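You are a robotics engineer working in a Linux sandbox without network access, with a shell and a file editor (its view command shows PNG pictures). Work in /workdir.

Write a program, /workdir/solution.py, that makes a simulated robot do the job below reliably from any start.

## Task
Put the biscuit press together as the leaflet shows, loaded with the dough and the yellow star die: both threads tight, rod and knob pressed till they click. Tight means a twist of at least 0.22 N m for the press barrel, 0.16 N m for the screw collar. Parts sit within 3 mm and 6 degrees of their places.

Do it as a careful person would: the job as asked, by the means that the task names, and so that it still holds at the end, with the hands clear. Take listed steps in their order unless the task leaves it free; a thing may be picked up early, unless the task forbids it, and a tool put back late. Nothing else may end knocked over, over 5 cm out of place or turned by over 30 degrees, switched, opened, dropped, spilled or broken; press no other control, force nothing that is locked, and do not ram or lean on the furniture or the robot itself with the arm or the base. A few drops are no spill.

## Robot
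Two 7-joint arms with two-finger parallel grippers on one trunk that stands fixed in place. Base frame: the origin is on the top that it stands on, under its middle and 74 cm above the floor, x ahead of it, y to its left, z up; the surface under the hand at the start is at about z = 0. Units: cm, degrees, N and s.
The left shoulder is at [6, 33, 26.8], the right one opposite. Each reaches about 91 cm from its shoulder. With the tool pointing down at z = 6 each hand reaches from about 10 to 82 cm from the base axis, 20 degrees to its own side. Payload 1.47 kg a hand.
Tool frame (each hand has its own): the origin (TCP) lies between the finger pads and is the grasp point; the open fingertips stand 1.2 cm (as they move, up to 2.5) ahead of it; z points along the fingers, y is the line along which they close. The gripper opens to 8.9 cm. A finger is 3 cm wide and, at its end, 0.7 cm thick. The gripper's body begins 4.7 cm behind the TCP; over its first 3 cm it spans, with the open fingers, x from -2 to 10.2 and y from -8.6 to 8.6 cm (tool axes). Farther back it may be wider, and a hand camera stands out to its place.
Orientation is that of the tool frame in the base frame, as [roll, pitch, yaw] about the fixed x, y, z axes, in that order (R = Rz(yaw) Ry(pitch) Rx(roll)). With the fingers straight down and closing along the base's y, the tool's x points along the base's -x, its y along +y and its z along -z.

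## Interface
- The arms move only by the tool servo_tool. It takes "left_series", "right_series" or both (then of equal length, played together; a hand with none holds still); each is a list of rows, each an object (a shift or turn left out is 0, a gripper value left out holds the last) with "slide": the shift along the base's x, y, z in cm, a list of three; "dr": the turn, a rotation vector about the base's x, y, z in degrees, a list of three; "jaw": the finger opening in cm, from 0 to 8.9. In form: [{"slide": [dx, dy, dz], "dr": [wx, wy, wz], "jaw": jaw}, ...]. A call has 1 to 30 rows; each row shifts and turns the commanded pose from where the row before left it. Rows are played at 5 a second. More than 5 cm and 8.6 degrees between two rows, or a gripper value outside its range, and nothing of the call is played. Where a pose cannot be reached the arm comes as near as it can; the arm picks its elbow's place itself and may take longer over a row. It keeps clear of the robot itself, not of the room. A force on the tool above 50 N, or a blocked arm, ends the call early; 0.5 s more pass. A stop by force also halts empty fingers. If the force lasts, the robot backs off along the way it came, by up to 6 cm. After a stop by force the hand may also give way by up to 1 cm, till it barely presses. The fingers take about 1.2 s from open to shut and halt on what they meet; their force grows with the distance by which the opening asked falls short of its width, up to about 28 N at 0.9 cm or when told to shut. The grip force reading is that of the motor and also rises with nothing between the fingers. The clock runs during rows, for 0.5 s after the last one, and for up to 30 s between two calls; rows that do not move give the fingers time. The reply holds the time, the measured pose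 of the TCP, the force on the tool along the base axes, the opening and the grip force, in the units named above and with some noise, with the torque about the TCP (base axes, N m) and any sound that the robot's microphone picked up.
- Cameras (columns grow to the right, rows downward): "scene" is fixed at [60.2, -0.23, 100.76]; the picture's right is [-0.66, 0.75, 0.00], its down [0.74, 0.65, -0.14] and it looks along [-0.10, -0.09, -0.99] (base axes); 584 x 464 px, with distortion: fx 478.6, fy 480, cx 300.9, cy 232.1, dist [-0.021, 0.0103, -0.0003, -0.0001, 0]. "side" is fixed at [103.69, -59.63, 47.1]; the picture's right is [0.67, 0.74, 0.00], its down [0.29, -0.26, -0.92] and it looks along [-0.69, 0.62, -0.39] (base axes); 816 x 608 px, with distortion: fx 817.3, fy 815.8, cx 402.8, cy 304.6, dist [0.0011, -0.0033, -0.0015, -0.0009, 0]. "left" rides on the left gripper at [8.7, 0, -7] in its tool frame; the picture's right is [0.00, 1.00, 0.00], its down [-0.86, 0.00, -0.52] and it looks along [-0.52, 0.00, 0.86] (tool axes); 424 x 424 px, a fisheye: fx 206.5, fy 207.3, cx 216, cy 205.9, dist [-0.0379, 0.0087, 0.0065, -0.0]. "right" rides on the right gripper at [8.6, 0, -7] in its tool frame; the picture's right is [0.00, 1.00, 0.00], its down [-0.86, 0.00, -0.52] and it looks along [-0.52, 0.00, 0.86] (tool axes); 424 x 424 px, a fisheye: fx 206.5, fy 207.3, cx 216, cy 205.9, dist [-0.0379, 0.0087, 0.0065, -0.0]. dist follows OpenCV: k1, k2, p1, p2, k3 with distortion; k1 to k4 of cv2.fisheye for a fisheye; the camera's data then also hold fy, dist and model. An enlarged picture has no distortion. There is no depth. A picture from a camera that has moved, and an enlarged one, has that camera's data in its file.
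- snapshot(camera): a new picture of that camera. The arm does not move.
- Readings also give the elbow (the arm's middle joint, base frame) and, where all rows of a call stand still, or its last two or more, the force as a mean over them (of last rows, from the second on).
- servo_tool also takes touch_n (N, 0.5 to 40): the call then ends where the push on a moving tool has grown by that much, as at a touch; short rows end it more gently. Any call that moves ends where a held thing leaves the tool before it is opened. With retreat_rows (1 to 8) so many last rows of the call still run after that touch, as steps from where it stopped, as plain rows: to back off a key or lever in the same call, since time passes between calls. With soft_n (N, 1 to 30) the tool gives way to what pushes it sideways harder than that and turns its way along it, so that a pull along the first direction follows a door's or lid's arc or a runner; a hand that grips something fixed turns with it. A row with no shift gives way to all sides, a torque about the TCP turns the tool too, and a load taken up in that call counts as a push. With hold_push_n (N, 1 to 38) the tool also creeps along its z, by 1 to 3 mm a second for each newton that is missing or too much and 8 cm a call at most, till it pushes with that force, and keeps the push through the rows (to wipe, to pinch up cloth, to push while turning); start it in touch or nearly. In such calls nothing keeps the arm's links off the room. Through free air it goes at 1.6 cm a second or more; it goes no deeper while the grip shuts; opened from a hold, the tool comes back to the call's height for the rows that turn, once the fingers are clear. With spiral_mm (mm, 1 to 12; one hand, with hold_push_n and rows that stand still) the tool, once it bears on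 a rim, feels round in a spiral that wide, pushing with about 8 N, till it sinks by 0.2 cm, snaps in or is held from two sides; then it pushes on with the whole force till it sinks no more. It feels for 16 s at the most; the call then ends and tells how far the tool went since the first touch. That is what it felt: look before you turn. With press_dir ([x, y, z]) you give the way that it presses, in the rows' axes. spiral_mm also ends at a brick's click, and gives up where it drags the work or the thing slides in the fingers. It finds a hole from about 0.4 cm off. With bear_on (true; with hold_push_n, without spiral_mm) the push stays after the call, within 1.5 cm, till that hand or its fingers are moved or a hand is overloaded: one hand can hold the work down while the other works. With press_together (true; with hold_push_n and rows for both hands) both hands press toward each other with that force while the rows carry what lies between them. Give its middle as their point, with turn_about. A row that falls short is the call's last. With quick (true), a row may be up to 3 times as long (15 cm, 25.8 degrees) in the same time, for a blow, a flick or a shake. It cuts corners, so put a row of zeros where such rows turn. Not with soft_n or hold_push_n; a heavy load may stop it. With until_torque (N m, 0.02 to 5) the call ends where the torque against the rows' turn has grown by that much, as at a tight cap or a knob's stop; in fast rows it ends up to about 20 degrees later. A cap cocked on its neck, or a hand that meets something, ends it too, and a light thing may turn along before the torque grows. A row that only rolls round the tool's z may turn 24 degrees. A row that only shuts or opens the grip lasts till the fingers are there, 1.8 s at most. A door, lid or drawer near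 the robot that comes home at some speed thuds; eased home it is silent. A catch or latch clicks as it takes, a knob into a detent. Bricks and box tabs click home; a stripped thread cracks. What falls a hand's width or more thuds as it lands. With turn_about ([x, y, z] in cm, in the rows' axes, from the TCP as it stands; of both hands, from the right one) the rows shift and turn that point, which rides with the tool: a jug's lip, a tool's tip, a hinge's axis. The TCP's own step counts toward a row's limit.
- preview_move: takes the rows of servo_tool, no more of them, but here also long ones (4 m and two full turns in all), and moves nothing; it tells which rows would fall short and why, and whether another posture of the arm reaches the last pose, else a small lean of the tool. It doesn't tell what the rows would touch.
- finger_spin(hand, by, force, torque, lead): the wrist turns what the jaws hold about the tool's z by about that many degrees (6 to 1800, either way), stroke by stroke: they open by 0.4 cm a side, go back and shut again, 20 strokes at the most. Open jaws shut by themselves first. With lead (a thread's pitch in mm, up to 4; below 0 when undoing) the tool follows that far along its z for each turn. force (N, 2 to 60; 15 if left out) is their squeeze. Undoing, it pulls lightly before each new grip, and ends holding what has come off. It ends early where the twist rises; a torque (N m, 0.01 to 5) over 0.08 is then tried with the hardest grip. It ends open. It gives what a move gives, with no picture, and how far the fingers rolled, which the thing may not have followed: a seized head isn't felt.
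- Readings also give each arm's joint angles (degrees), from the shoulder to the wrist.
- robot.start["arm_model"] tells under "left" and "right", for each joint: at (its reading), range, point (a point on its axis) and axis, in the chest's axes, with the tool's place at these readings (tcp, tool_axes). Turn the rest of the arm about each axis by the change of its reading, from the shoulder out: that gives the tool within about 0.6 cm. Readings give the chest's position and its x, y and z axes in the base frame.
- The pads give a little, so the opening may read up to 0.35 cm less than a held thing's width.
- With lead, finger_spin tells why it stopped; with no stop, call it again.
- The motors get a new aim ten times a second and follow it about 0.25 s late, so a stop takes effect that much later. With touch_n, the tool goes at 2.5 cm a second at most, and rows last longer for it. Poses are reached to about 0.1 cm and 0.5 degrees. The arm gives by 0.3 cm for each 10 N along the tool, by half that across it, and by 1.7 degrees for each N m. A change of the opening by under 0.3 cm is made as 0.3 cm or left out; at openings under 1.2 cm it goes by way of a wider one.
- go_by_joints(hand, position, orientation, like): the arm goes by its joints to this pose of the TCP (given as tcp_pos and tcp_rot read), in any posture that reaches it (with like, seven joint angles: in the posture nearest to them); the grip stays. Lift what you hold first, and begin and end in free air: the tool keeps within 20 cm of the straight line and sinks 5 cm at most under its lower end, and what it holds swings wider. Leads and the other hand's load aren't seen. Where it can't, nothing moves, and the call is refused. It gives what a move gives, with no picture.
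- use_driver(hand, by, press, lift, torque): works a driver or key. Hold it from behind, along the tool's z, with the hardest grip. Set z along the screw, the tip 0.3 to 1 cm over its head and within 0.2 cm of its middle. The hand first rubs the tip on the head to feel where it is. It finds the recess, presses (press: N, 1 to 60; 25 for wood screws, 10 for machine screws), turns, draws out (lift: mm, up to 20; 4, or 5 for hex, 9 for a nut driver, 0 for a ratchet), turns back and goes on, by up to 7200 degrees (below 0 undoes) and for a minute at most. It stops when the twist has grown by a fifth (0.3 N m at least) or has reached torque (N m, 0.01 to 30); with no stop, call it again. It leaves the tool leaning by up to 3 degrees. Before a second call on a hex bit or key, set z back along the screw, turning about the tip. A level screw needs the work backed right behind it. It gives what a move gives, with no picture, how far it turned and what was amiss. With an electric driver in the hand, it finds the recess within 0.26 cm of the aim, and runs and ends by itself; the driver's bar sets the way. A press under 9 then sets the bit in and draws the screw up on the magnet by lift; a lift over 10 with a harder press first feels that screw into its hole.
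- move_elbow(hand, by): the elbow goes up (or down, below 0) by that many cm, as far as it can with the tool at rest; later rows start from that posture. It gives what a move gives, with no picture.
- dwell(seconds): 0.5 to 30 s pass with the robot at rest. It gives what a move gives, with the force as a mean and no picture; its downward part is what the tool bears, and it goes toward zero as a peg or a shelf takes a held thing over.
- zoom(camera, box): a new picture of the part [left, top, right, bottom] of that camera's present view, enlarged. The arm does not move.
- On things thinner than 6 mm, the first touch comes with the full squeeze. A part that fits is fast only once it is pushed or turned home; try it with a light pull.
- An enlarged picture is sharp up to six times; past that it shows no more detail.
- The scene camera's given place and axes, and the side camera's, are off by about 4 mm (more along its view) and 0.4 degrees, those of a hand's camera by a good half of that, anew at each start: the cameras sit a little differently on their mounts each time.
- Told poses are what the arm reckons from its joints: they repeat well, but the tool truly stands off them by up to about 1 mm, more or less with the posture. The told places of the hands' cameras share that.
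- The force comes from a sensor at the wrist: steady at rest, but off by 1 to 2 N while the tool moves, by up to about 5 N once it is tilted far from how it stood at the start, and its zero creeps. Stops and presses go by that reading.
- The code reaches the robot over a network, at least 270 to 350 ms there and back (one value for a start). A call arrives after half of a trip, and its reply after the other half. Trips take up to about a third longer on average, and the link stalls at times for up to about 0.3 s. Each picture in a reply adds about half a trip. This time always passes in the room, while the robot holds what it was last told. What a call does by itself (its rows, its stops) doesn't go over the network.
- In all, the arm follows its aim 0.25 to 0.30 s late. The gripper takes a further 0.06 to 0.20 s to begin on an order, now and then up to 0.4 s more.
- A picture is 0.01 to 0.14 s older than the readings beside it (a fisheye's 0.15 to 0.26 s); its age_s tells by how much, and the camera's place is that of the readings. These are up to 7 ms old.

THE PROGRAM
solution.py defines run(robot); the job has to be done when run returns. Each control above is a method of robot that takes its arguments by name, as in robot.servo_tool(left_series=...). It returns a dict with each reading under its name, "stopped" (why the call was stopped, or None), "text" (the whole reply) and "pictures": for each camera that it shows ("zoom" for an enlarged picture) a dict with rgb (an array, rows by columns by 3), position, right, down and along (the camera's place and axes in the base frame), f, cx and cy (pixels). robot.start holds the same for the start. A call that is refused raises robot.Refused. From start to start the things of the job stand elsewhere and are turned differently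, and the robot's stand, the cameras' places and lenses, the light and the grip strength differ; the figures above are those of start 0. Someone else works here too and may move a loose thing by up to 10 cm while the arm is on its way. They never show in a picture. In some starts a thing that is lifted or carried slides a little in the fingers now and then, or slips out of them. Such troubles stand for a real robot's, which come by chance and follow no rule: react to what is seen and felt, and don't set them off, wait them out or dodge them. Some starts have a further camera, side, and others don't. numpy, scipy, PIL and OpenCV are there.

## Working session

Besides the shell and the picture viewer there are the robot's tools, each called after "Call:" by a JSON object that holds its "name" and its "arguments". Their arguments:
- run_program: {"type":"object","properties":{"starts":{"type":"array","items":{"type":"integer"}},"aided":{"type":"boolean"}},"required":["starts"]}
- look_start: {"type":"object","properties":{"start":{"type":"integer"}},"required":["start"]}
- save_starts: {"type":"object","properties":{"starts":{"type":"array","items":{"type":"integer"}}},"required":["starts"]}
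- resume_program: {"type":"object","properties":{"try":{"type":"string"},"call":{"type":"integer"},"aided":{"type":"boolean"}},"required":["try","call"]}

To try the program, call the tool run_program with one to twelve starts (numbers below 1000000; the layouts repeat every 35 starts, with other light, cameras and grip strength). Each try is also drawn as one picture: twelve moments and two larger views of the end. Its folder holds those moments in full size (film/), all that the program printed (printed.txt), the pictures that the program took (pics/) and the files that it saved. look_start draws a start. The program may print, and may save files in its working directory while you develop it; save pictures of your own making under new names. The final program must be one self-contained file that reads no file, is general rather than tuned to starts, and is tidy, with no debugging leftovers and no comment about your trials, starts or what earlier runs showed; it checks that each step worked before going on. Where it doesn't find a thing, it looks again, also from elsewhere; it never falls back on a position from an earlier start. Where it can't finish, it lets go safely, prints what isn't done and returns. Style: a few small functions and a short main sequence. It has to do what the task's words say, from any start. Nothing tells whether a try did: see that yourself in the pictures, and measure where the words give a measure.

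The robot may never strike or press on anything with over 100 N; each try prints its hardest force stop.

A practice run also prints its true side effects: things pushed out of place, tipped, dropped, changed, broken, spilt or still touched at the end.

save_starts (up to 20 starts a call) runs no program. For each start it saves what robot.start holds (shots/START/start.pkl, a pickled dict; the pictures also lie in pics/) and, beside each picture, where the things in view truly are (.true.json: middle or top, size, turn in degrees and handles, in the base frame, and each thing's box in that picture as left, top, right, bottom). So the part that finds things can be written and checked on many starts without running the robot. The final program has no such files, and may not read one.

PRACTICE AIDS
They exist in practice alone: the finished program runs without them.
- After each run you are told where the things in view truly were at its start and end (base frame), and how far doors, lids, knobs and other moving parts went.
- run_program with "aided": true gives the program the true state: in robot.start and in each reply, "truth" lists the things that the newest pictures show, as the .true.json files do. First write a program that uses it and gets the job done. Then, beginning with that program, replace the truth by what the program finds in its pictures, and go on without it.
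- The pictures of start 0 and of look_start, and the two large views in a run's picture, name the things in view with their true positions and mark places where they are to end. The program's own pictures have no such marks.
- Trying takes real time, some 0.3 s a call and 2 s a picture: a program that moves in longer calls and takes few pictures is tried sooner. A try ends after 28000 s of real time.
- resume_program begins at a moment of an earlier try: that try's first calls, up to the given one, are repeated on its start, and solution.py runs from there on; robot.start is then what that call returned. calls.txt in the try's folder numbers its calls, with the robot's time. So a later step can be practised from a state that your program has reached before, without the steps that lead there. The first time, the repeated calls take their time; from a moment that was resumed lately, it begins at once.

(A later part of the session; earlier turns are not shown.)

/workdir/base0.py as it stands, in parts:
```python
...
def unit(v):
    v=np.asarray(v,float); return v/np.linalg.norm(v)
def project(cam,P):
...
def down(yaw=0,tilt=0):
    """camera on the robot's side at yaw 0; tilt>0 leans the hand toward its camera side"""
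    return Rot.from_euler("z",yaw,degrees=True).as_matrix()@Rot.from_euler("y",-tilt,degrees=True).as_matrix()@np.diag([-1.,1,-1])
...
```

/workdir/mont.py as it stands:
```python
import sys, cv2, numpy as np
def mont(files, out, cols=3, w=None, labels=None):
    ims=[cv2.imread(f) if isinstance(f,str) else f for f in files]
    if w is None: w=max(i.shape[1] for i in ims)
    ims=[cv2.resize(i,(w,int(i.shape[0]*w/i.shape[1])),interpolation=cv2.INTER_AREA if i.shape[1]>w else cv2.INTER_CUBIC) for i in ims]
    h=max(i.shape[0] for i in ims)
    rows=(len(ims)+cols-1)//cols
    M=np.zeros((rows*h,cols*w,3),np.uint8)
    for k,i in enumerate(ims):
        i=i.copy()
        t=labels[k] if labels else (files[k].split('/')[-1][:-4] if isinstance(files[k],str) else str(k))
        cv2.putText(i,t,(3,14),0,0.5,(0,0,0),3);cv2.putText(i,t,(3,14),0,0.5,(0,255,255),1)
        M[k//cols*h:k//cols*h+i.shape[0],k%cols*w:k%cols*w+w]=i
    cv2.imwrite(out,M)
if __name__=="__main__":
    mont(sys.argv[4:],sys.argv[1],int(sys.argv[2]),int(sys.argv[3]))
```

View /workdir/v/a.png

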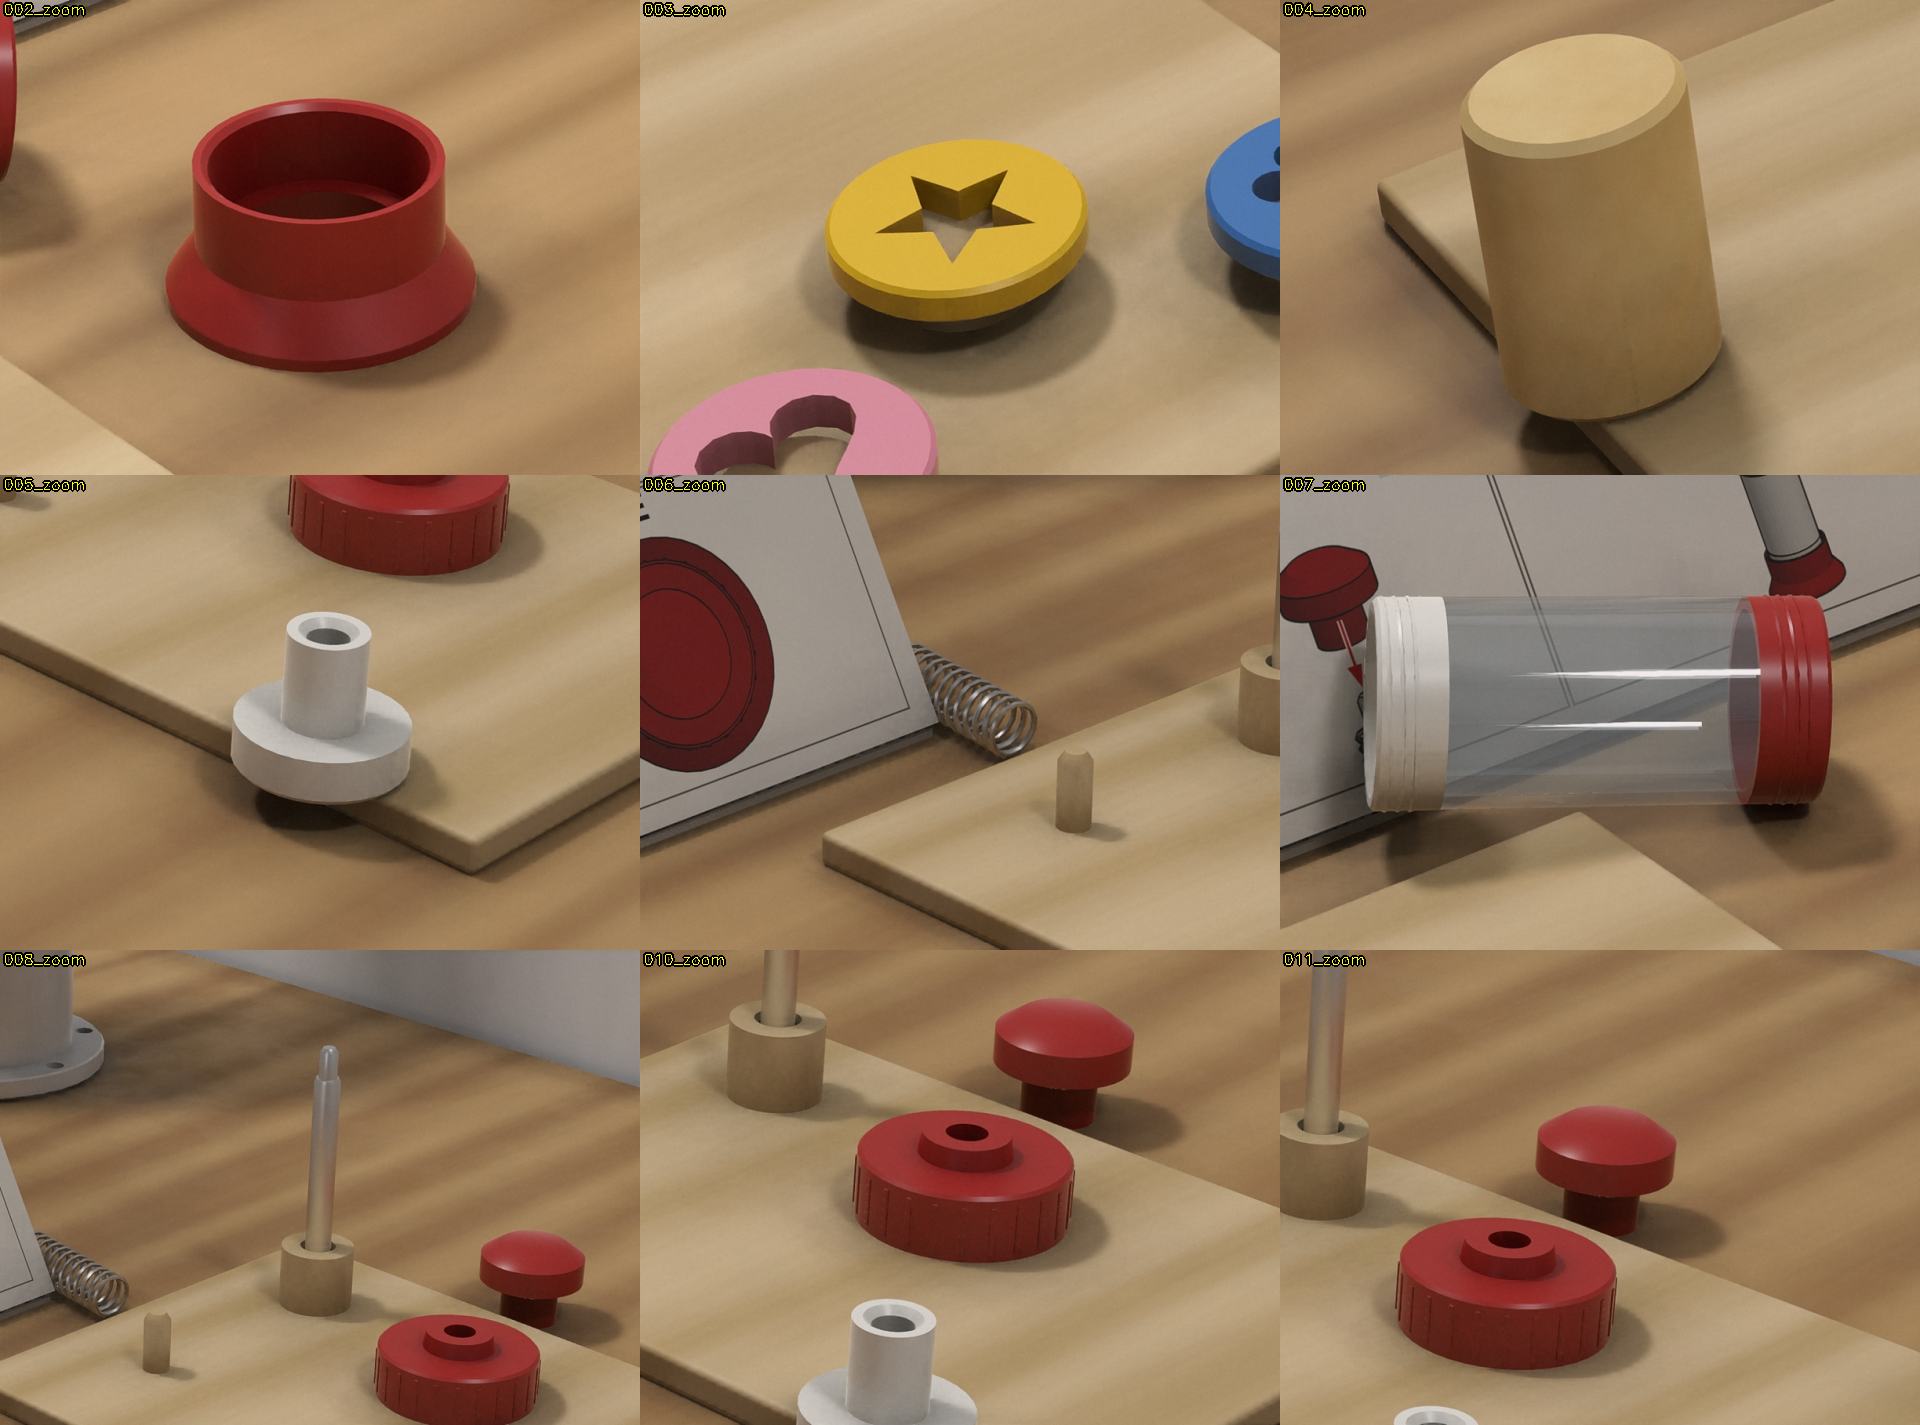

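View /workdir/v/b.png

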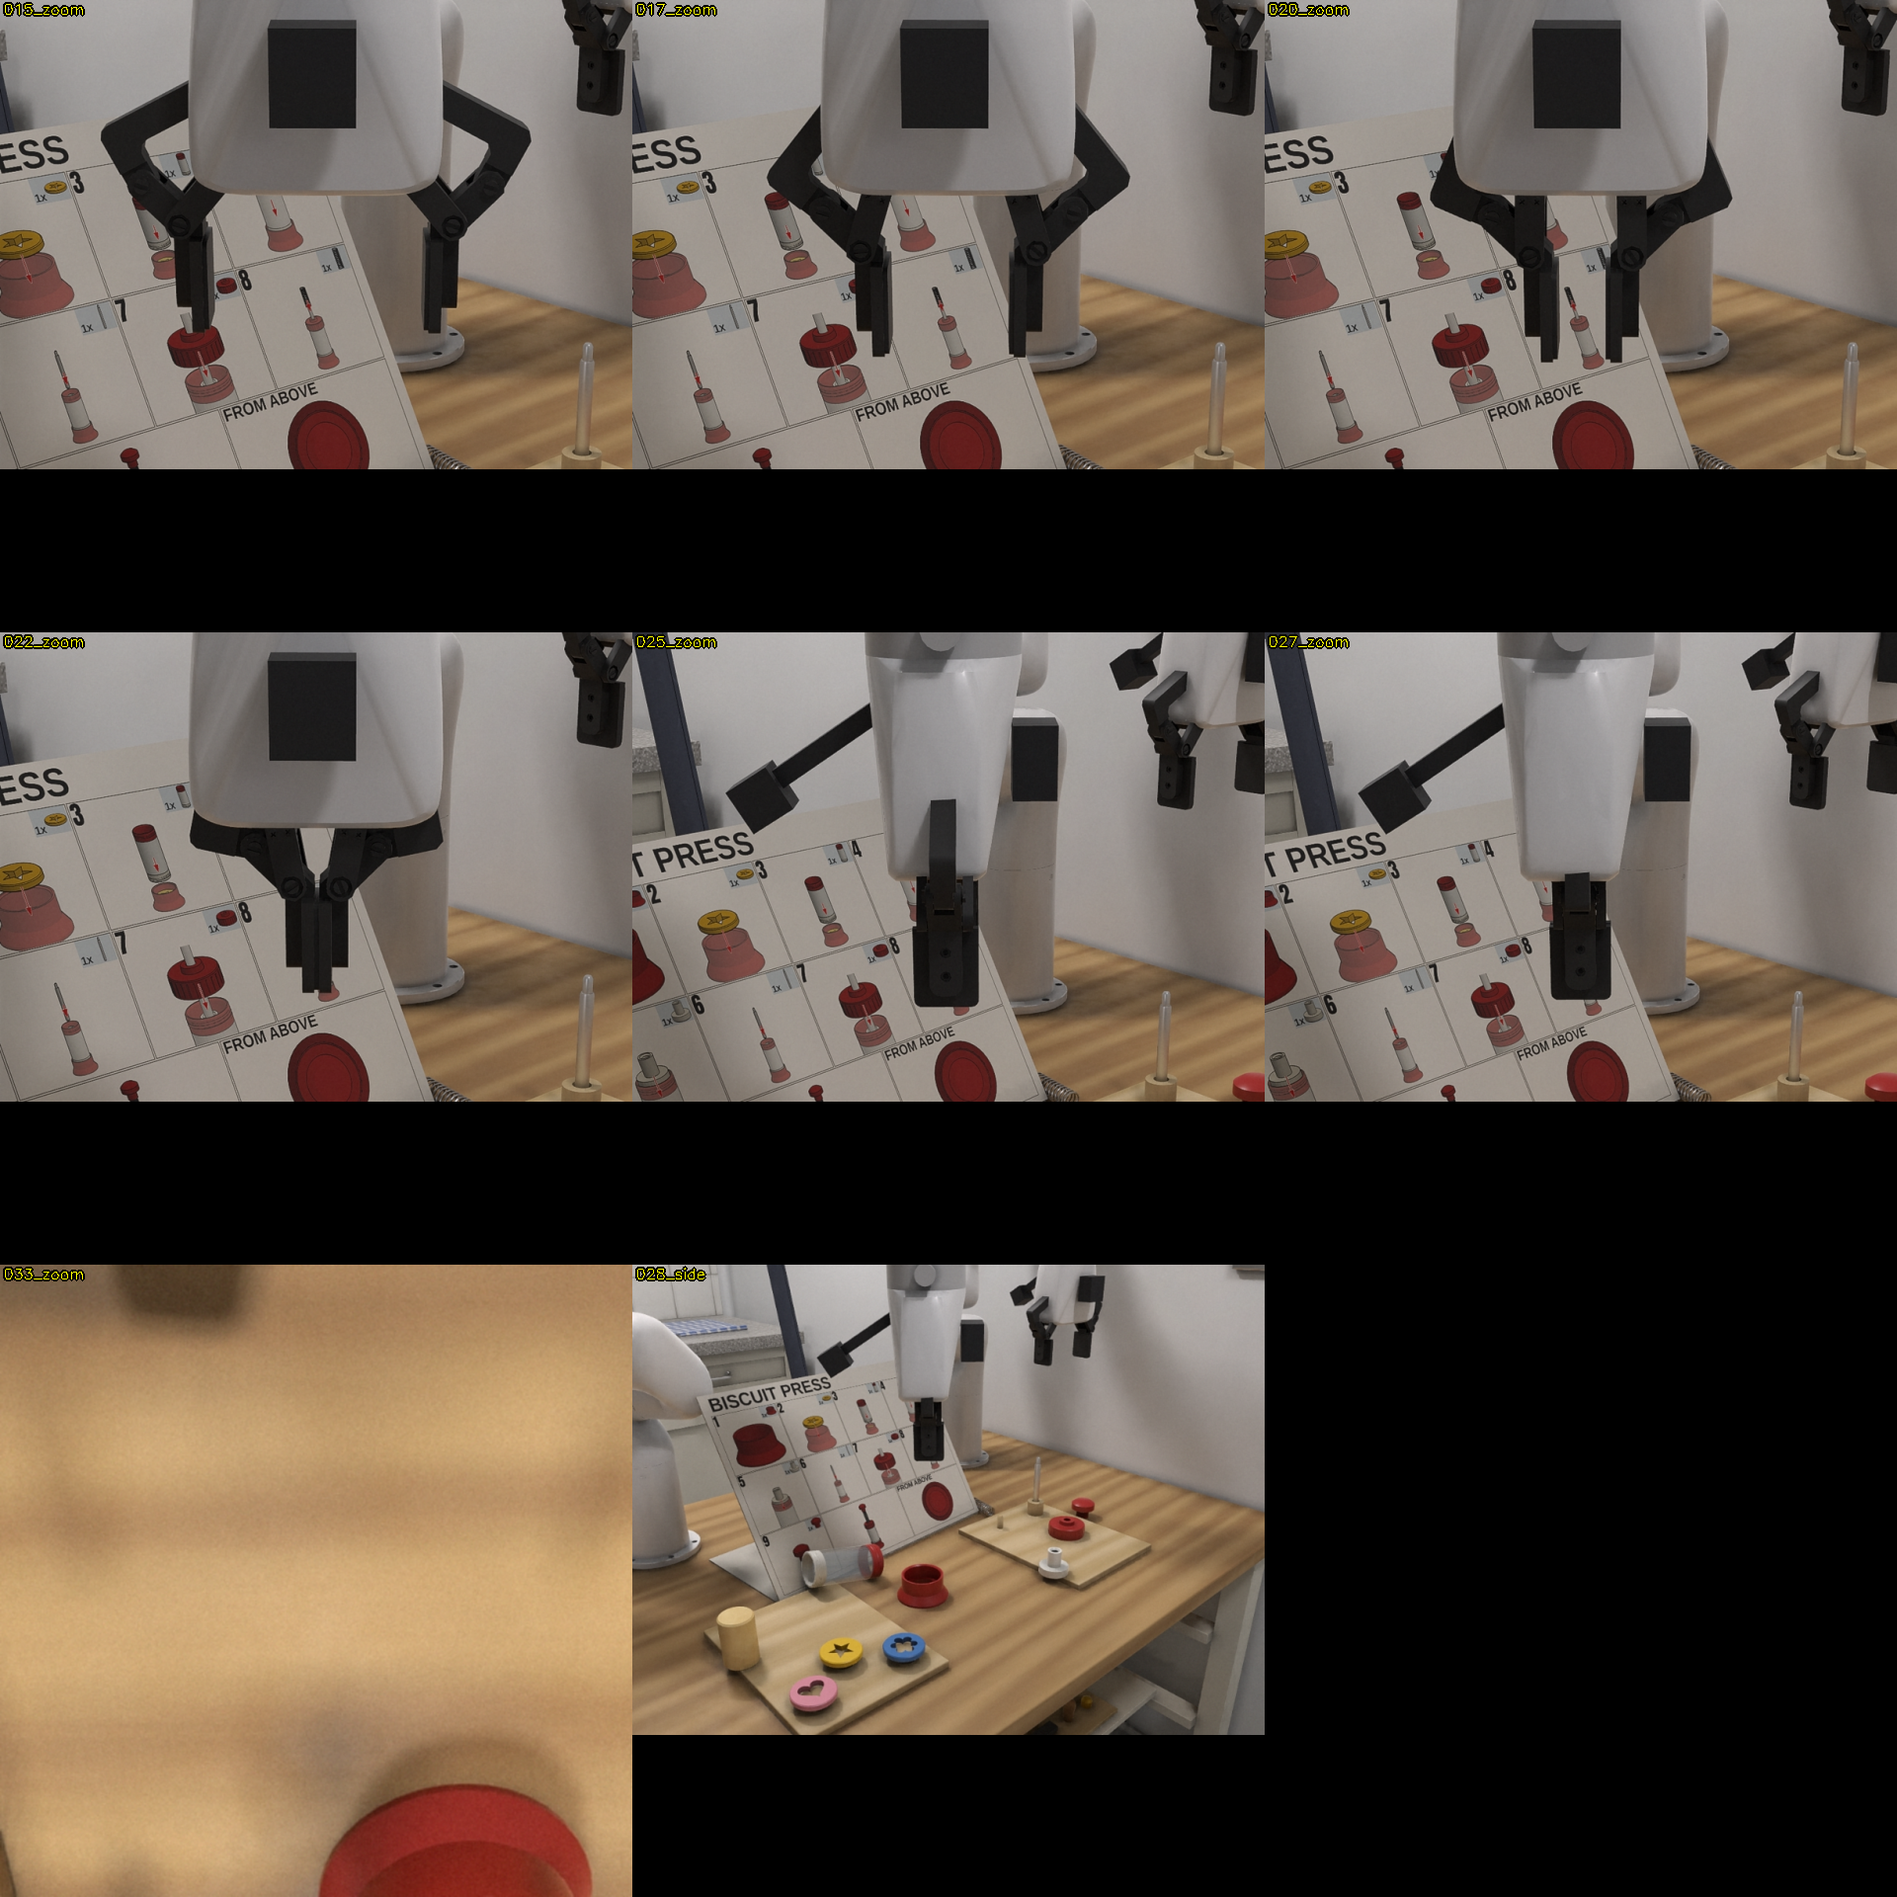

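```bash
cd /workdir; cat > dev.py <<'EOF'
import json,cv2,numpy as np,glob,pickle
def load(f):
    f=f[:-4] if f.endswith('.png') else f
    c=json.load(open(f+'.json'))
    c={k:(np.array(v,float) if isinstance(v,list) else v) for k,v in c.items()}
    c['rgb']=cv2.imread(f+'.png')[:,:,::-1].copy()
    return c
def truth_of(s):
    d={}
    for f in glob.glob(f'shots/{s}/pics/*.true.json'):
        for t in json.load(open(f))['things']: d[t['name']]=t
    return d
def start_of(s): return pickle.load(open(f'shots/{s}/start.pkl','rb'))
EOF
cat > t1.py <<'EOF'
from dev import *; from base0 import *; from mont import mont
def ortho(cam,O,U,V,ur,vr,s=40):
    u=np.arange(ur[0],ur[1],1/s); v=np.arange(vr[0],vr[1],1/s)
    P=O+u[None,:,None]*U+v[:,None,None]*V
    m=project(cam,P).astype(np.float32)
    im=cv2.remap(cam['rgb'][:,:,::-1],m[...,0],m[...,1],cv2.INTER_LINEAR)
    im=(255*(im/255.)**0.6).astype(np.uint8)
    for a in range(int(ur[0]),int(ur[1])+1):
        x=int((a-ur[0])*s); cv2.line(im,(x,0),(x,im.shape[0]),(0,255,0) if a%5 else (0,0,255),1) if a%1==0 else 0
    for a in range(int(vr[0]),int(vr[1])+1):
        y=int((a-vr[0])*s); cv2.line(im,(0,y),(im.shape[1],y),(0,255,0) if a%5 else (0,0,255),1)
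    return im
d='runs/003_start0/pics/'
R=Rot.from_euler('xyz',[179.9,0.2,-131.9],degrees=True).as_matrix(); p=np.array([54.95,-17.97,26.96])
a=ortho(load(d+'027_zoom'),p,R[:,0],R[:,2],(-7,12),(-16,4))
R=Rot.from_euler('xyz',[-179.7,-.2,138],degrees=True).as_matrix(); p=np.array([55.07,-17.99,26.96])
b=ortho(load(d+'015_zoom'),p,R[:,1],R[:,2],(-9,10),(-16,4))
c=ortho(load(d+'017_zoom'),p,R[:,1],R[:,2],(-9,10),(-16,4))
mont([a,b,c],'v/a.png',3,660)
EOF
python3 t1.py
```

```text
(no output)
```

View /workdir/v/a.png

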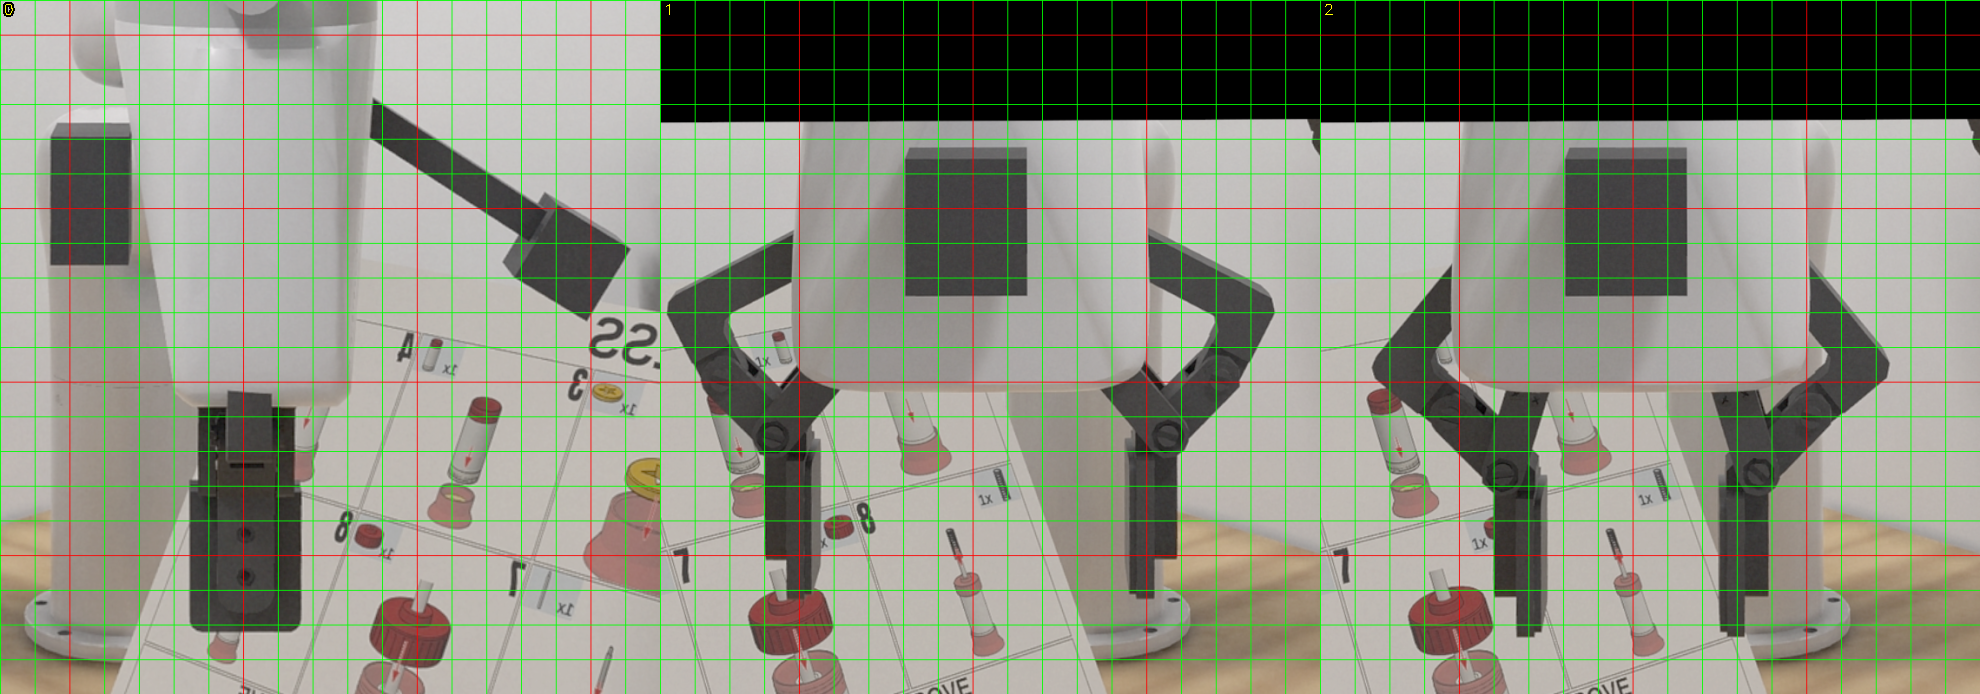

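```bash
cd /workdir
cat > kin0.py <<'EOF'
def skew(a): return np.array([[0,-a[2],a[1]],[a[2],0,-a[0]],[-a[1],a[0],0.]])
class Arm:
    def __init__(s,start,h):
        m=start["arm_model"][h]; s.h=h
        C=np.array(start["chest axes"]).T; o=np.array(start["chest position"])
        s.at=np.array(m["at"]); s.lo,s.hi=np.array(m["range"]).T
        s.pt=np.array(m["point"])@C.T+o; s.ax=np.array(m["axis"])@C.T; s.ax/=np.linalg.norm(s.ax,axis=1)[:,None]
        s.tcp=C@m["tcp"]+o; s.R=C@np.array(m["tool_axes"]).T
        s.K=[skew(a) for a in s.ax]; s.K2=[k@k for k in s.K]
    def fk(s,q):
        R=np.eye(3); t=np.zeros(3); P=[];A=[]
        for i,d in enumerate(np.radians(q-s.at)):
            P.append(R@s.pt[i]+t); A.append(R@s.ax[i])
            R=R@(np.eye(3)+np.sin(d)*s.K[i]+(1-np.cos(d))*s.K2[i]); t=P[-1]-R@s.pt[i]
        return R@s.tcp+t,R@s.R,np.array(P),np.array(A)
    def ik(s,p,R,q,pull=0.0,n=60):
        q=np.array(q,float)
        for it in range(n):
            p0,R0,P,A=s.fk(q)
            e=np.r_[(p-p0)/30,Rot.from_matrix(R@R0.T).as_rotvec()]
            J=np.vstack([np.cross(A,p0-P).T/30,A.T])
            Ji=J.T@np.linalg.inv(J@J.T+1e-4*np.eye(6))
            d=Ji@e
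            if pull and it<n-10:
                g=-np.array([0,0,1,0,0.2,0,0.2])*np.radians(q); d+=pull*(g-Ji@(J@g))
            elif np.abs(e).max()<1e-3: return q
            d*=min(1,0.5/np.abs(d).max())
            q=np.clip(q+np.degrees(d),s.lo+4,s.hi-4)
        return None
    def posture(s,p,R):
        az=np.degrees(np.arctan2(*(p-R[:,2]*27-s.pt[0])[1::-1]))*s.ax[0][2]
        best=[s.ik(p,R,[az,-10,0,110,0,70,j],0.5) for j in(-120,0,120)]
        best=[q for q in best if q is not None]
        return min(best,key=lambda q:abs(q[2])+.5*abs(q[4])+.5*abs(q[6])) if best else None
EOF
cat > t1.py <<'EOF'
from dev import *; exec(open('base0.py').read()); exec(open('kin0.py').read())
np.set_printoptions(precision=1,suppress=True,linewidth=150)
st=start_of(0)
A={h:Arm(st,h) for h in('left','right')}
print(A['right'].fk(np.array([68.9, -41.0, -49.4, 109.6, -30.3, 98.6, -157.4]))[0])
print(A['right'].ik(np.array([42.62,-38.07,38.19]),down(0),A['right'].at))
def frame(z,x):
    z=unit(z); y=unit(np.cross(z,x)); return np.c_[np.cross(y,z),y,z]
for h,sg in(('left',1),('right',-1)):
    for name,p,R in [('ring',[44,0,5],down(180)),('knob',[44,0,28],down(180)),('far',[60,30*sg,2],down(180)),('near',[30,25*sg,2],down(180)),
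      ('obs',[44,12*sg,16],frame([0,-sg*.57,-.82],[0,sg,0])),('obs hi',[44,12*sg,26],frame([0,-sg*.57,-.82],[0,sg,0])),
      ('horiz cam down',[48,0,28],frame([0,-sg,0],[0,0,-1])),('horiz cam up',[48,0,28],frame([0,-sg,0],[0,0,1])),('horiz cam out',[48,0,28],frame([0,-sg,0],[1,0,0])),
      ('vert cam in',[48,0,28],frame([0,0,-1],[0,-sg,0])),('vert cam own',[48,0,28],frame([0,0,-1],[0,sg,0]))]+[('collar %d'%a,[44,0,14],down(180+sg*(-a),40)) for a in(0,-45,-90,-135,-170)]:
        print(h,name,A[h].posture(np.array(p,float),R))
for s in range(20):
    st=start_of(s); print(s,st['chest position'],st['arm_model']['right']['point'][0],st['pictures']['scene']['position'],st['pictures']['scene']['f'],st['pictures']['scene']['rgb'].shape,list(st['pictures']),st['pictures']['left']['f'],st['left_tcp_pos'],st['right_tcp_pos'])
EOF
python3 t1.py
```

```text
[ 42.6 -38.1  38.2]
[  73.   -44.1  -50.3  109.2  -33.   100.6 -154.7]
left ring [ 44.1  21.7  -3.2 120.7   1.9  37.6  39.6]
left knob [ 41.5   4.9  -0.5 102.5   0.1  72.6  41. ]
left far [  3.5  30.9  -0.3 111.8   0.3  37.3   3. ]
left near [ 17.4 -11.6   1.4 172.7   0.9  19.   17.9]
left obs [ 16.3  -5.5  -0.  140.5  49.5  46.1  70.5]
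left obs hi [ 12.9 -14.7   1.  133.4  40.6  59.   83.1]
left horiz cam down [ 10.9   9.3   1.8 130.2  99.5  81.6  39.8]
left horiz cam up [  11.6    9.3    1.   130.2   99.6   81.7 -140.2]
left horiz cam out [ 11.3   9.3   1.4 130.2  99.6  81.6 -50.2]
left vert cam in [ 36.9  11.    1.4  94.8  -0.3  74.2 -51.6]
left vert cam own [ 41.3  11.   -3.5  94.8   0.7  74.2 127.7]
left collar 0 [31.1 40.1  0.1 76.9 19.6 98.2 27.8]
left collar -45 [ 25.1  21.9   0.5 108.   39.7  70.8  50.1]
left collar -90 [ 31.4   5.6   0.5 133.3  65.6  36.7  68.6]
left collar -135 [ 52.3   6.1  -2.  132.3 118.1  -3.6  66. ]
left collar -170 [ 43.1   2.7  -0.3 138.2 -79.4  20.7 -75. ]
right ring [ 44.1  21.7  -3.2 120.7   1.9  37.6  39.6]
right knob [ 41.5   4.9  -0.5 102.5   0.   72.6  40.9]
right far [  3.5  31.   -0.3 111.7   0.3  37.3   3. ]
right near [ 17.3 -11.6   1.4 172.6   0.8  18.9  17.9]
right obs [ 16.3  -5.4  -0.  140.5  49.5  46.1  70.4]
right obs hi [ 13.  -14.6   1.  133.4  40.6  59.   83.1]
right horiz cam down [ 11.    9.4   1.8 130.2  99.5  81.6  39.8]
right horiz cam up [  11.7    9.3    1.   130.2   99.6   81.7 -140.2]
right horiz cam out [ 11.3   9.4   1.4 130.1  99.5  81.6 -50.2]
right vert cam in [ 36.9  11.    1.4  94.8  -0.3  74.2 -51.6]
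right vert cam own [ 41.3  11.   -3.5  94.8   0.7  74.2 127.6]
right collar 0 [31.1 40.1  0.1 76.8 19.6 98.2 27.8]
right collar -45 [ 25.1  21.9   0.5 107.9  39.7  70.9  50.1]
right collar -90 [ 31.4   5.7   0.5 133.3  65.6  36.7  68.6]
right collar -135 [ 52.2   6.1  -2.  132.3 118.1  -3.6  66. ]
right collar -170 [ 43.1   2.7  -0.4 138.1 -79.4  20.7 -75. ]
0 [-0.0, 0.01, 26.79] [6.0, -33.0, 0.0] [ 60.2  -0.2 100.8] 478.6 (464, 584, 3) ['scene', 'right', 'left', 'side'] 206.5 [40.33, 22.69, 29.14] [42.62, -18.18, 28.18]
1 [0.0, -0.0, 26.81] [6.0, -33.0, 0.0] [ 59.1 -18.3 139. ] 618.3 (464, 584, 3) ['scene', 'right', 'left', 'side'] 206.5 [36.08, 35.14, 32.4] [48.35, -9.99, 32.55]
2 [-0.01, 0.0, 26.8] [6.0, -33.0, 0.0] [ 79.3   4.2 100.6] 536.6 (464, 584, 3) ['scene', 'right', 'left', 'side'] 206.5 [50.59, 40.88, 30.19] [38.93, -4.34, 31.07]
3 [0.01, -0.02, 26.81] [6.0, -33.0, 0.0] [68.6  4.1 99.1] 519.6 (464, 584, 3) ['scene', 'right', 'left', 'side'] 206.5 [37.68, 26.83, 32.97] [37.98, -9.34, 30.53]
4 [-0.0, -0.02, 26.8] [6.0, -33.0, 0.0] [77.5 17.6 95.2] 512.2 (464, 584, 3) ['scene', 'right', 'left', 'side'] 206.5 [39.18, 24.61, 32.03] [38.76, -5.61, 29.64]
5 [0.0, 0.01, 26.8] [6.0, -33.0, 0.0] [ 70.7  -9.3 100.7] 585.2 (464, 584, 3) ['scene', 'right', 'left', 'side'] 206.5 [43.4, 24.46, 25.72] [37.44, -11.53, 33.34]
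6 [0.01, -0.01, 26.8] [6.0, -33.0, 0.0] [68.7 18.6 99.6] 477.6 (464, 584, 3) ['scene', 'right', 'left', 'side'] 206.5 [38.86, 25.1, 32.23] [44.78, -11.77, 26.76]
7 [-0.0, 0.01, 26.81] [6.0, -33.0, 0.0] [ 77.8 -11.   95.5] 543.8 (464, 584, 3) ['scene', 'right', 'left', 'side'] 206.5 [40.74, 22.02, 31.01] [38.83, -5.13, 32.9]
8 [-0.0, -0.01, 26.79] [6.0, -33.0, 0.0] [ 72.  -10.6 100.2] 584.6 (464, 584, 3) ['scene', 'right', 'left', 'side'] 206.5 [44.43, 40.88, 29.82] [38.97, -3.57, 33.43]
9 [-0.02, -0.0, 26.79] [6.0, -33.0, 0.0] [72.4  1.2 96.7] 618.3 (464, 584, 3) ['scene', 'right', 'left', 'side'] 206.5 [41.7, 20.09, 26.4] [37.09, -12.48, 34.83]
10 [-0.01, -0.01, 26.81] [6.0, -33.0, 0.0] [ 71.3 -12.  101.3] 618.3 (464, 584, 3) ['scene', 'right', 'left', 'side'] 206.5 [37.59, 10.91, 30.45] [43.31, -16.37, 29.01]
11 [0.02, -0.01, 26.81] [6.0, -33.0, 0.0] [ 73.8   4.4 100.9] 598.6 (464, 584, 3) ['scene', 'right', 'left', 'side'] 206.5 [34.06, 19.38, 33.94] [41.79, -19.93, 31.57]
12 [-0.01, 0.0, 26.81] [6.0, -33.0, 0.0] [ 71.6  -2.  104.3] 618.3 (464, 584, 3) ['scene', 'right', 'left', 'side'] 206.5 [39.7, 23.91, 31.21] [38.49, -7.38, 33.08]
13 [-0.0, -0.01, 26.79] [6.0, -33.0, 0.0] [ 28.9  -3.6 100.4] 533.4 (464, 584, 3) ['scene', 'right', 'left', 'side'] 206.5 [37.71, 26.77, 35.23] [56.04, -6.93, 26.41]
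14 [-0.0, -0.01, 26.79] [6.0, -33.0, 0.0] [77.6 13.6 96.8] 618.3 (464, 584, 3) ['scene', 'right', 'left', 'side'] 206.5 [39.12, 24.74, 28.0] [38.31, -8.11, 32.1]
15 [-0.0, 0.0, 26.8] [6.0, -33.0, 0.0] [ 77.6 -11.2  99. ] 594.6 (464, 584, 3) ['scene', 'right', 'left', 'side'] 206.5 [38.18, 26.21, 35.14] [38.7, -6.01, 32.9]
16 [0.01, -0.02, 26.79] [6.0, -33.0, 0.0] [ 88.1 -14.  126. ] 618.3 (464, 584, 3) ['scene', 'right', 'left', 'side'] 206.5 [39.72, 23.85, 29.81] [45.75, -7.28, 26.45]
17 [-0.03, 0.0, 26.8] [6.0, -33.0, 0.0] [ 78.3 -20.4 101.2] 574.8 (464, 584, 3) ['scene', 'right', 'left', 'side'] 206.5 [42.16, 19.2, 25.11] [36.19, -14.97, 31.39]
18 [0.01, -0.01, 26.78] [6.0, -33.0, 0.0] [ 88.4   4.6 141.1] 618.3 (464, 584, 3) ['scene', 'right', 'left', 'side'] 206.5 [40.58, 28.86, 25.74] [44.9, -11.23, 27.83]
19 [-0.0, -0.01, 26.8] [6.0, -33.0, 0.0] [ 48.9  -7.9 106.3] 437.1 (464, 584, 3) ['scene', 'right', 'left', 'side'] 206.5 [46.08, 38.6, 27.96] [38.56, -6.85, 28.63]
```

```bash
cd /workdir; cat > rev0.py <<'EOF'
def frame(z,x=(1,0.013,0.007)):
    z=unit(z); y=unit(np.cross(z,x)); return np.c_[np.cross(y,z),y,z]
def hits_solid(prof,P,eye):
    """local points P: does the ray to eye cross the profile?"""
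    D=eye-P; a,b=prof[:-1],prof[1:]
    dz=b[:,1]-a[:,1]; dz=np.where(np.abs(dz)<1e-3,1e-3,dz); k=(b[:,0]-a[:,0])/dz
    r0=a[:,0]+k*(P[:,2:]-a[:,1]); r1=k*D[:,2:]
    A=(D[:,:2]**2).sum(1)[:,None]-r1**2; B=(P[:,:2]*D[:,:2]).sum(1)[:,None]-r0*r1; C=(P[:,:2]**2).sum(1)[:,None]-r0**2
    disc=B*B-A*C; s=np.sqrt(np.maximum(disc,0)); hit=np.zeros(len(P),bool)
    L=np.linalg.norm(D,axis=1)[:,None]
    for t in((-B-s)/A,(-B+s)/A):
        u=(P[:,2:]+t*D[:,2:]-a[:,1])/dz
        hit|=((disc>0)&(t*L>0.04)&(t<1)&(u>=0)&(u<=1)).any(1)
    return hit
def edges(prof,eye,step=0.25):
    prof=np.array(prof,float); P=[];T=[];I=[]
    for i,(r,z) in enumerate(prof):
        if r>0:
            a=np.linspace(0,2*np.pi,max(16,int(6.28*r/step)),endpoint=False)
            P.append(np.c_[r*np.cos(a),r*np.sin(a),0*a+z]);T.append(np.c_[-np.sin(a),np.cos(a),0*a]); I+= [i]*len(a)
    rho,az=np.hypot(*eye[:2]),np.arctan2(eye[1],eye[0])
    for i,((r0,z0),(r1,z1)) in enumerate(zip(prof[:-1],prof[1:])):
        if z1-z0>0.2:
            c=(r0+(r1-r0)/(z1-z0)*(eye[2]-z0))/rho
            if abs(c)<1:
                n=max(2,int((z1-z0)/step)); u=(np.arange(n)+.5)/n
                for a in(az+np.arccos(c),az-np.arccos(c)):
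                    A=np.array([r0*np.cos(a),r0*np.sin(a),z0]);B=np.array([r1*np.cos(a),r1*np.sin(a),z1])
                    P.append(A+u[:,None]*(B-A));T.append(np.tile(unit(B-A),(n,1))); I+=[100+i]*n
    P,T=np.vstack(P),np.vstack(T); v=~hits_solid(prof,P,eye)
    return P[v],T[v],np.array(I)[v]
EOF
cat > t1.py <<'EOF'
from dev import *; exec(open('base0.py').read()); exec(open('rev0.py').read())
from mont import mont
from scipy.optimize import minimize
from scipy.ndimage import map_coordinates,gaussian_filter
np.set_printoptions(precision=2,suppress=True,linewidth=170)
d='runs/003_start0/pics/'
M={'ring':('002',[44.5,-10.5,0],[0,0,1],[3.6,.2,2.9,1.3,3.4,2.7,2.56,3.25,1.3,2.0],lambda a,b,c,d,e,f,g,h,i,j:[(j,0),(a,0),(a,b),(c,d),(c,e),(f,e),(g,h),(g,i),(j,i),(j,0)]),
'die':('003',[50.5,-28,2],[0,0,1],[2.5,.6,2.4,.7],lambda a,b,c,d:[(0,0),(c,0),(a,d-b),(a,b),(c,d),(0,d)]),
'dough':('004',[42.6,-36.5,1],[0,0,1],[2.05,.2,1.85,6.2],lambda a,b,c,d:[(0,0),(c,0),(a,b),(a,d-b),(c,d),(0,d)]),
'piston':('005',[53.7,6.7,1],[0,0,1],[2.15,1.2,1.0,3.6,.75,.53,.2,.15],lambda a,b,c,d,e,f,g,h:[(0,0),(a-h,0),(a,h),(a,b),(c,b),(c,d),(e,d),(f,d-g),(f,1.2),(0,1.2)]),
'collar':('010',[46.8,18.5,1],[0,0,1],[2.85,1.8,1.2,2.5,.56],lambda a,b,c,d,e:[(e,1.4),(2.55,1.4),(2.55,0),(a,0),(a,b),(c,b),(c,d),(e,d),(e,1.4)]),
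'knob':('011',[43.2,27.8,0],[0,0,1],[1.05,1.6,2.0,2.5,1.2,3.0,3.2],lambda a,b,c,d,e,f,g:[(0,0),(a,0),(a,b),(c,b),(c,d),(e,f),(0,g)]),
'rod':('008',[38,21,1],[0,0,1],[1.4,2.4,.65,.5,9.2,.33,10.5],lambda a,b,c,d,e,f,g:[(0,0),(a,0),(a,b),(c,b),(c,1),(d,1),(d,e),(f,e+.17),(f,g-.15),(f-.15,g),(0,g)]),
'barrel':('007',np.array([32.8,-17.4,3.2])-5.25*unit([.669,.743,-.14]),[.669,.743,-.14],[2.5,1.8,8.8,10.5],lambda a,b,c,d:[(2.2,0),(a-.1,0),(a,.1),(a,b),(a,c),(a,d-.1),(a-.1,d),(2.2,d),(2.2,0)])}
out=[]
for n,(f,p,ax,par,pf) in M.items():
    cam=load(d+f+'_zoom'); I=np.log(cam['rgb'].astype(np.float32)+8); R=frame(ax); p=np.array(p,float)
    x=np.r_[0,0,0,0,par].astype(float); x0=x.copy()
    def geo(x):
        R=frame(unit(ax)+(frame(ax)[:,:2]@x[2:4])*(.1 if n=='barrel' else 0)); o=p+x[0]*cam['right']+x[1]*cam['down']
        P,T,_=edges(pf(*x[4:]),R.T@(cam['position']-o),0.15); P=P@R.T+o
        u=project(cam,P); t=project(cam,P+.01*T@R.T)-u; t/=np.linalg.norm(t,axis=1)[:,None]
        return u,t[:,::-1]*[1,-1]
    for sg,free in((5,2),(2.5,len(x)),(1.2,len(x))):
        gx=gaussian_filter(I,(sg,sg,0),order=(0,1,0));gy=gaussian_filter(I,(sg,sg,0),order=(1,0,0))
        def cost(y):
            xx=np.r_[y,x[free:]]; u,nn=geo(xx); u=u.astype(np.float32)[None]
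            g=cv2.remap(gx,u[...,0],u[...,1],1)[0]*nn[:,:1]+cv2.remap(gy,u[...,0],u[...,1],1)[0]*nn[:,1:]
            return -np.sqrt(np.linalg.norm(g,axis=1)).mean()*(1-.3*((xx-x0)[4:]**2).sum())
        if free==2:
            G=np.arange(-1.2,1.2,.05); x[:2]=min(([a,b] for a in G for b in G),key=cost)
        else:
            for rep in range(4):
                for k in range(free):
                    c=[x+np.eye(free)[k]*e for e in np.linspace(-1,1,13)*sg*(.06 if k>3 else .02)]; x=min(c,key=cost)
    print(n,x[:4],np.array(pf(*x[4:])).round(2).tolist())
    u,_=geo(x); im=(255*(cam['rgb'][:,:,::-1]/255.)**.7).astype(np.uint8).copy()
    for a in u: cv2.circle(im,(int(round(a[0])),int(round(a[1]))),1,(0,255,0),-1)
    c=u.mean(0).astype(int); w=310 if n=='barrel' else 250
    out.append(cv2.getRectSubPix(im,(2*w,2*w),tuple(map(float,(u.min(0)+u.max(0))/2))))
mont(out,'v/a.png',4,480)
EOF
python3 t1.py
```

```text
ring [-0.02 -0.32 -0.3  -0.3 ] [[2.01, 0.0], [3.62, 0.0], [3.62, 0.27], [2.91, 1.38], [2.91, 3.39], [2.71, 3.39], [2.56, 3.25], [2.56, 1.39], [2.01, 1.39], [2.01, 0.0]]
die [-0.05 -0.22 -0.3  -0.3 ] [[0.0, 0.0], [2.4, 0.0], [2.5, 0.1], [2.5, 0.6], [2.4, 0.7], [0.0, 0.7]]
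dough [-0.13 -0.21 -0.3  -0.3 ] [[0.0, 0.0], [1.86, 0.0], [2.04, 0.19], [2.04, 6.02], [1.86, 6.21], [0.0, 6.21]]
piston [ 0.09 -0.36 -0.3  -0.3 ] [[0.0, 0.0], [2.02, 0.0], [2.15, 0.12], [2.15, 1.2], [1.01, 1.2], [1.01, 3.61], [0.72, 3.61], [0.52, 3.41], [0.52, 1.2], [0.0, 1.2]]
collar [ 0.09 -0.41 -0.3  -0.3 ] [[0.57, 1.4], [2.55, 1.4], [2.55, 0.0], [2.92, 0.0], [2.92, 1.82], [1.21, 1.82], [1.21, 2.51], [0.57, 2.51], [0.57, 1.4]]
knob [ 0.13 -0.58 -0.3  -0.3 ] [[0.0, 0.0], [1.06, 0.0], [1.06, 1.54], [2.0, 1.54], [2.0, 2.54], [1.24, 3.09], [0.0, 3.2]]
rod [ 0.07 -0.43 -0.3  -0.3 ] [[0.0, 0.0], [1.4, 0.0], [1.4, 2.4], [0.69, 2.4], [0.69, 1.0], [0.5, 1.0], [0.5, 9.19], [0.35, 9.36], [0.35, 10.39], [0.2, 10.54], [0.0, 10.54]]
barrel [ 0.05  0.31 -0.06 -0.16] [[2.2, 0.0], [2.2, 0.0], [2.3, 0.1], [2.3, 1.96], [2.3, 8.78], [2.3, 10.48], [2.2, 10.58], [2.2, 10.58], [2.2, 0.0]]
```

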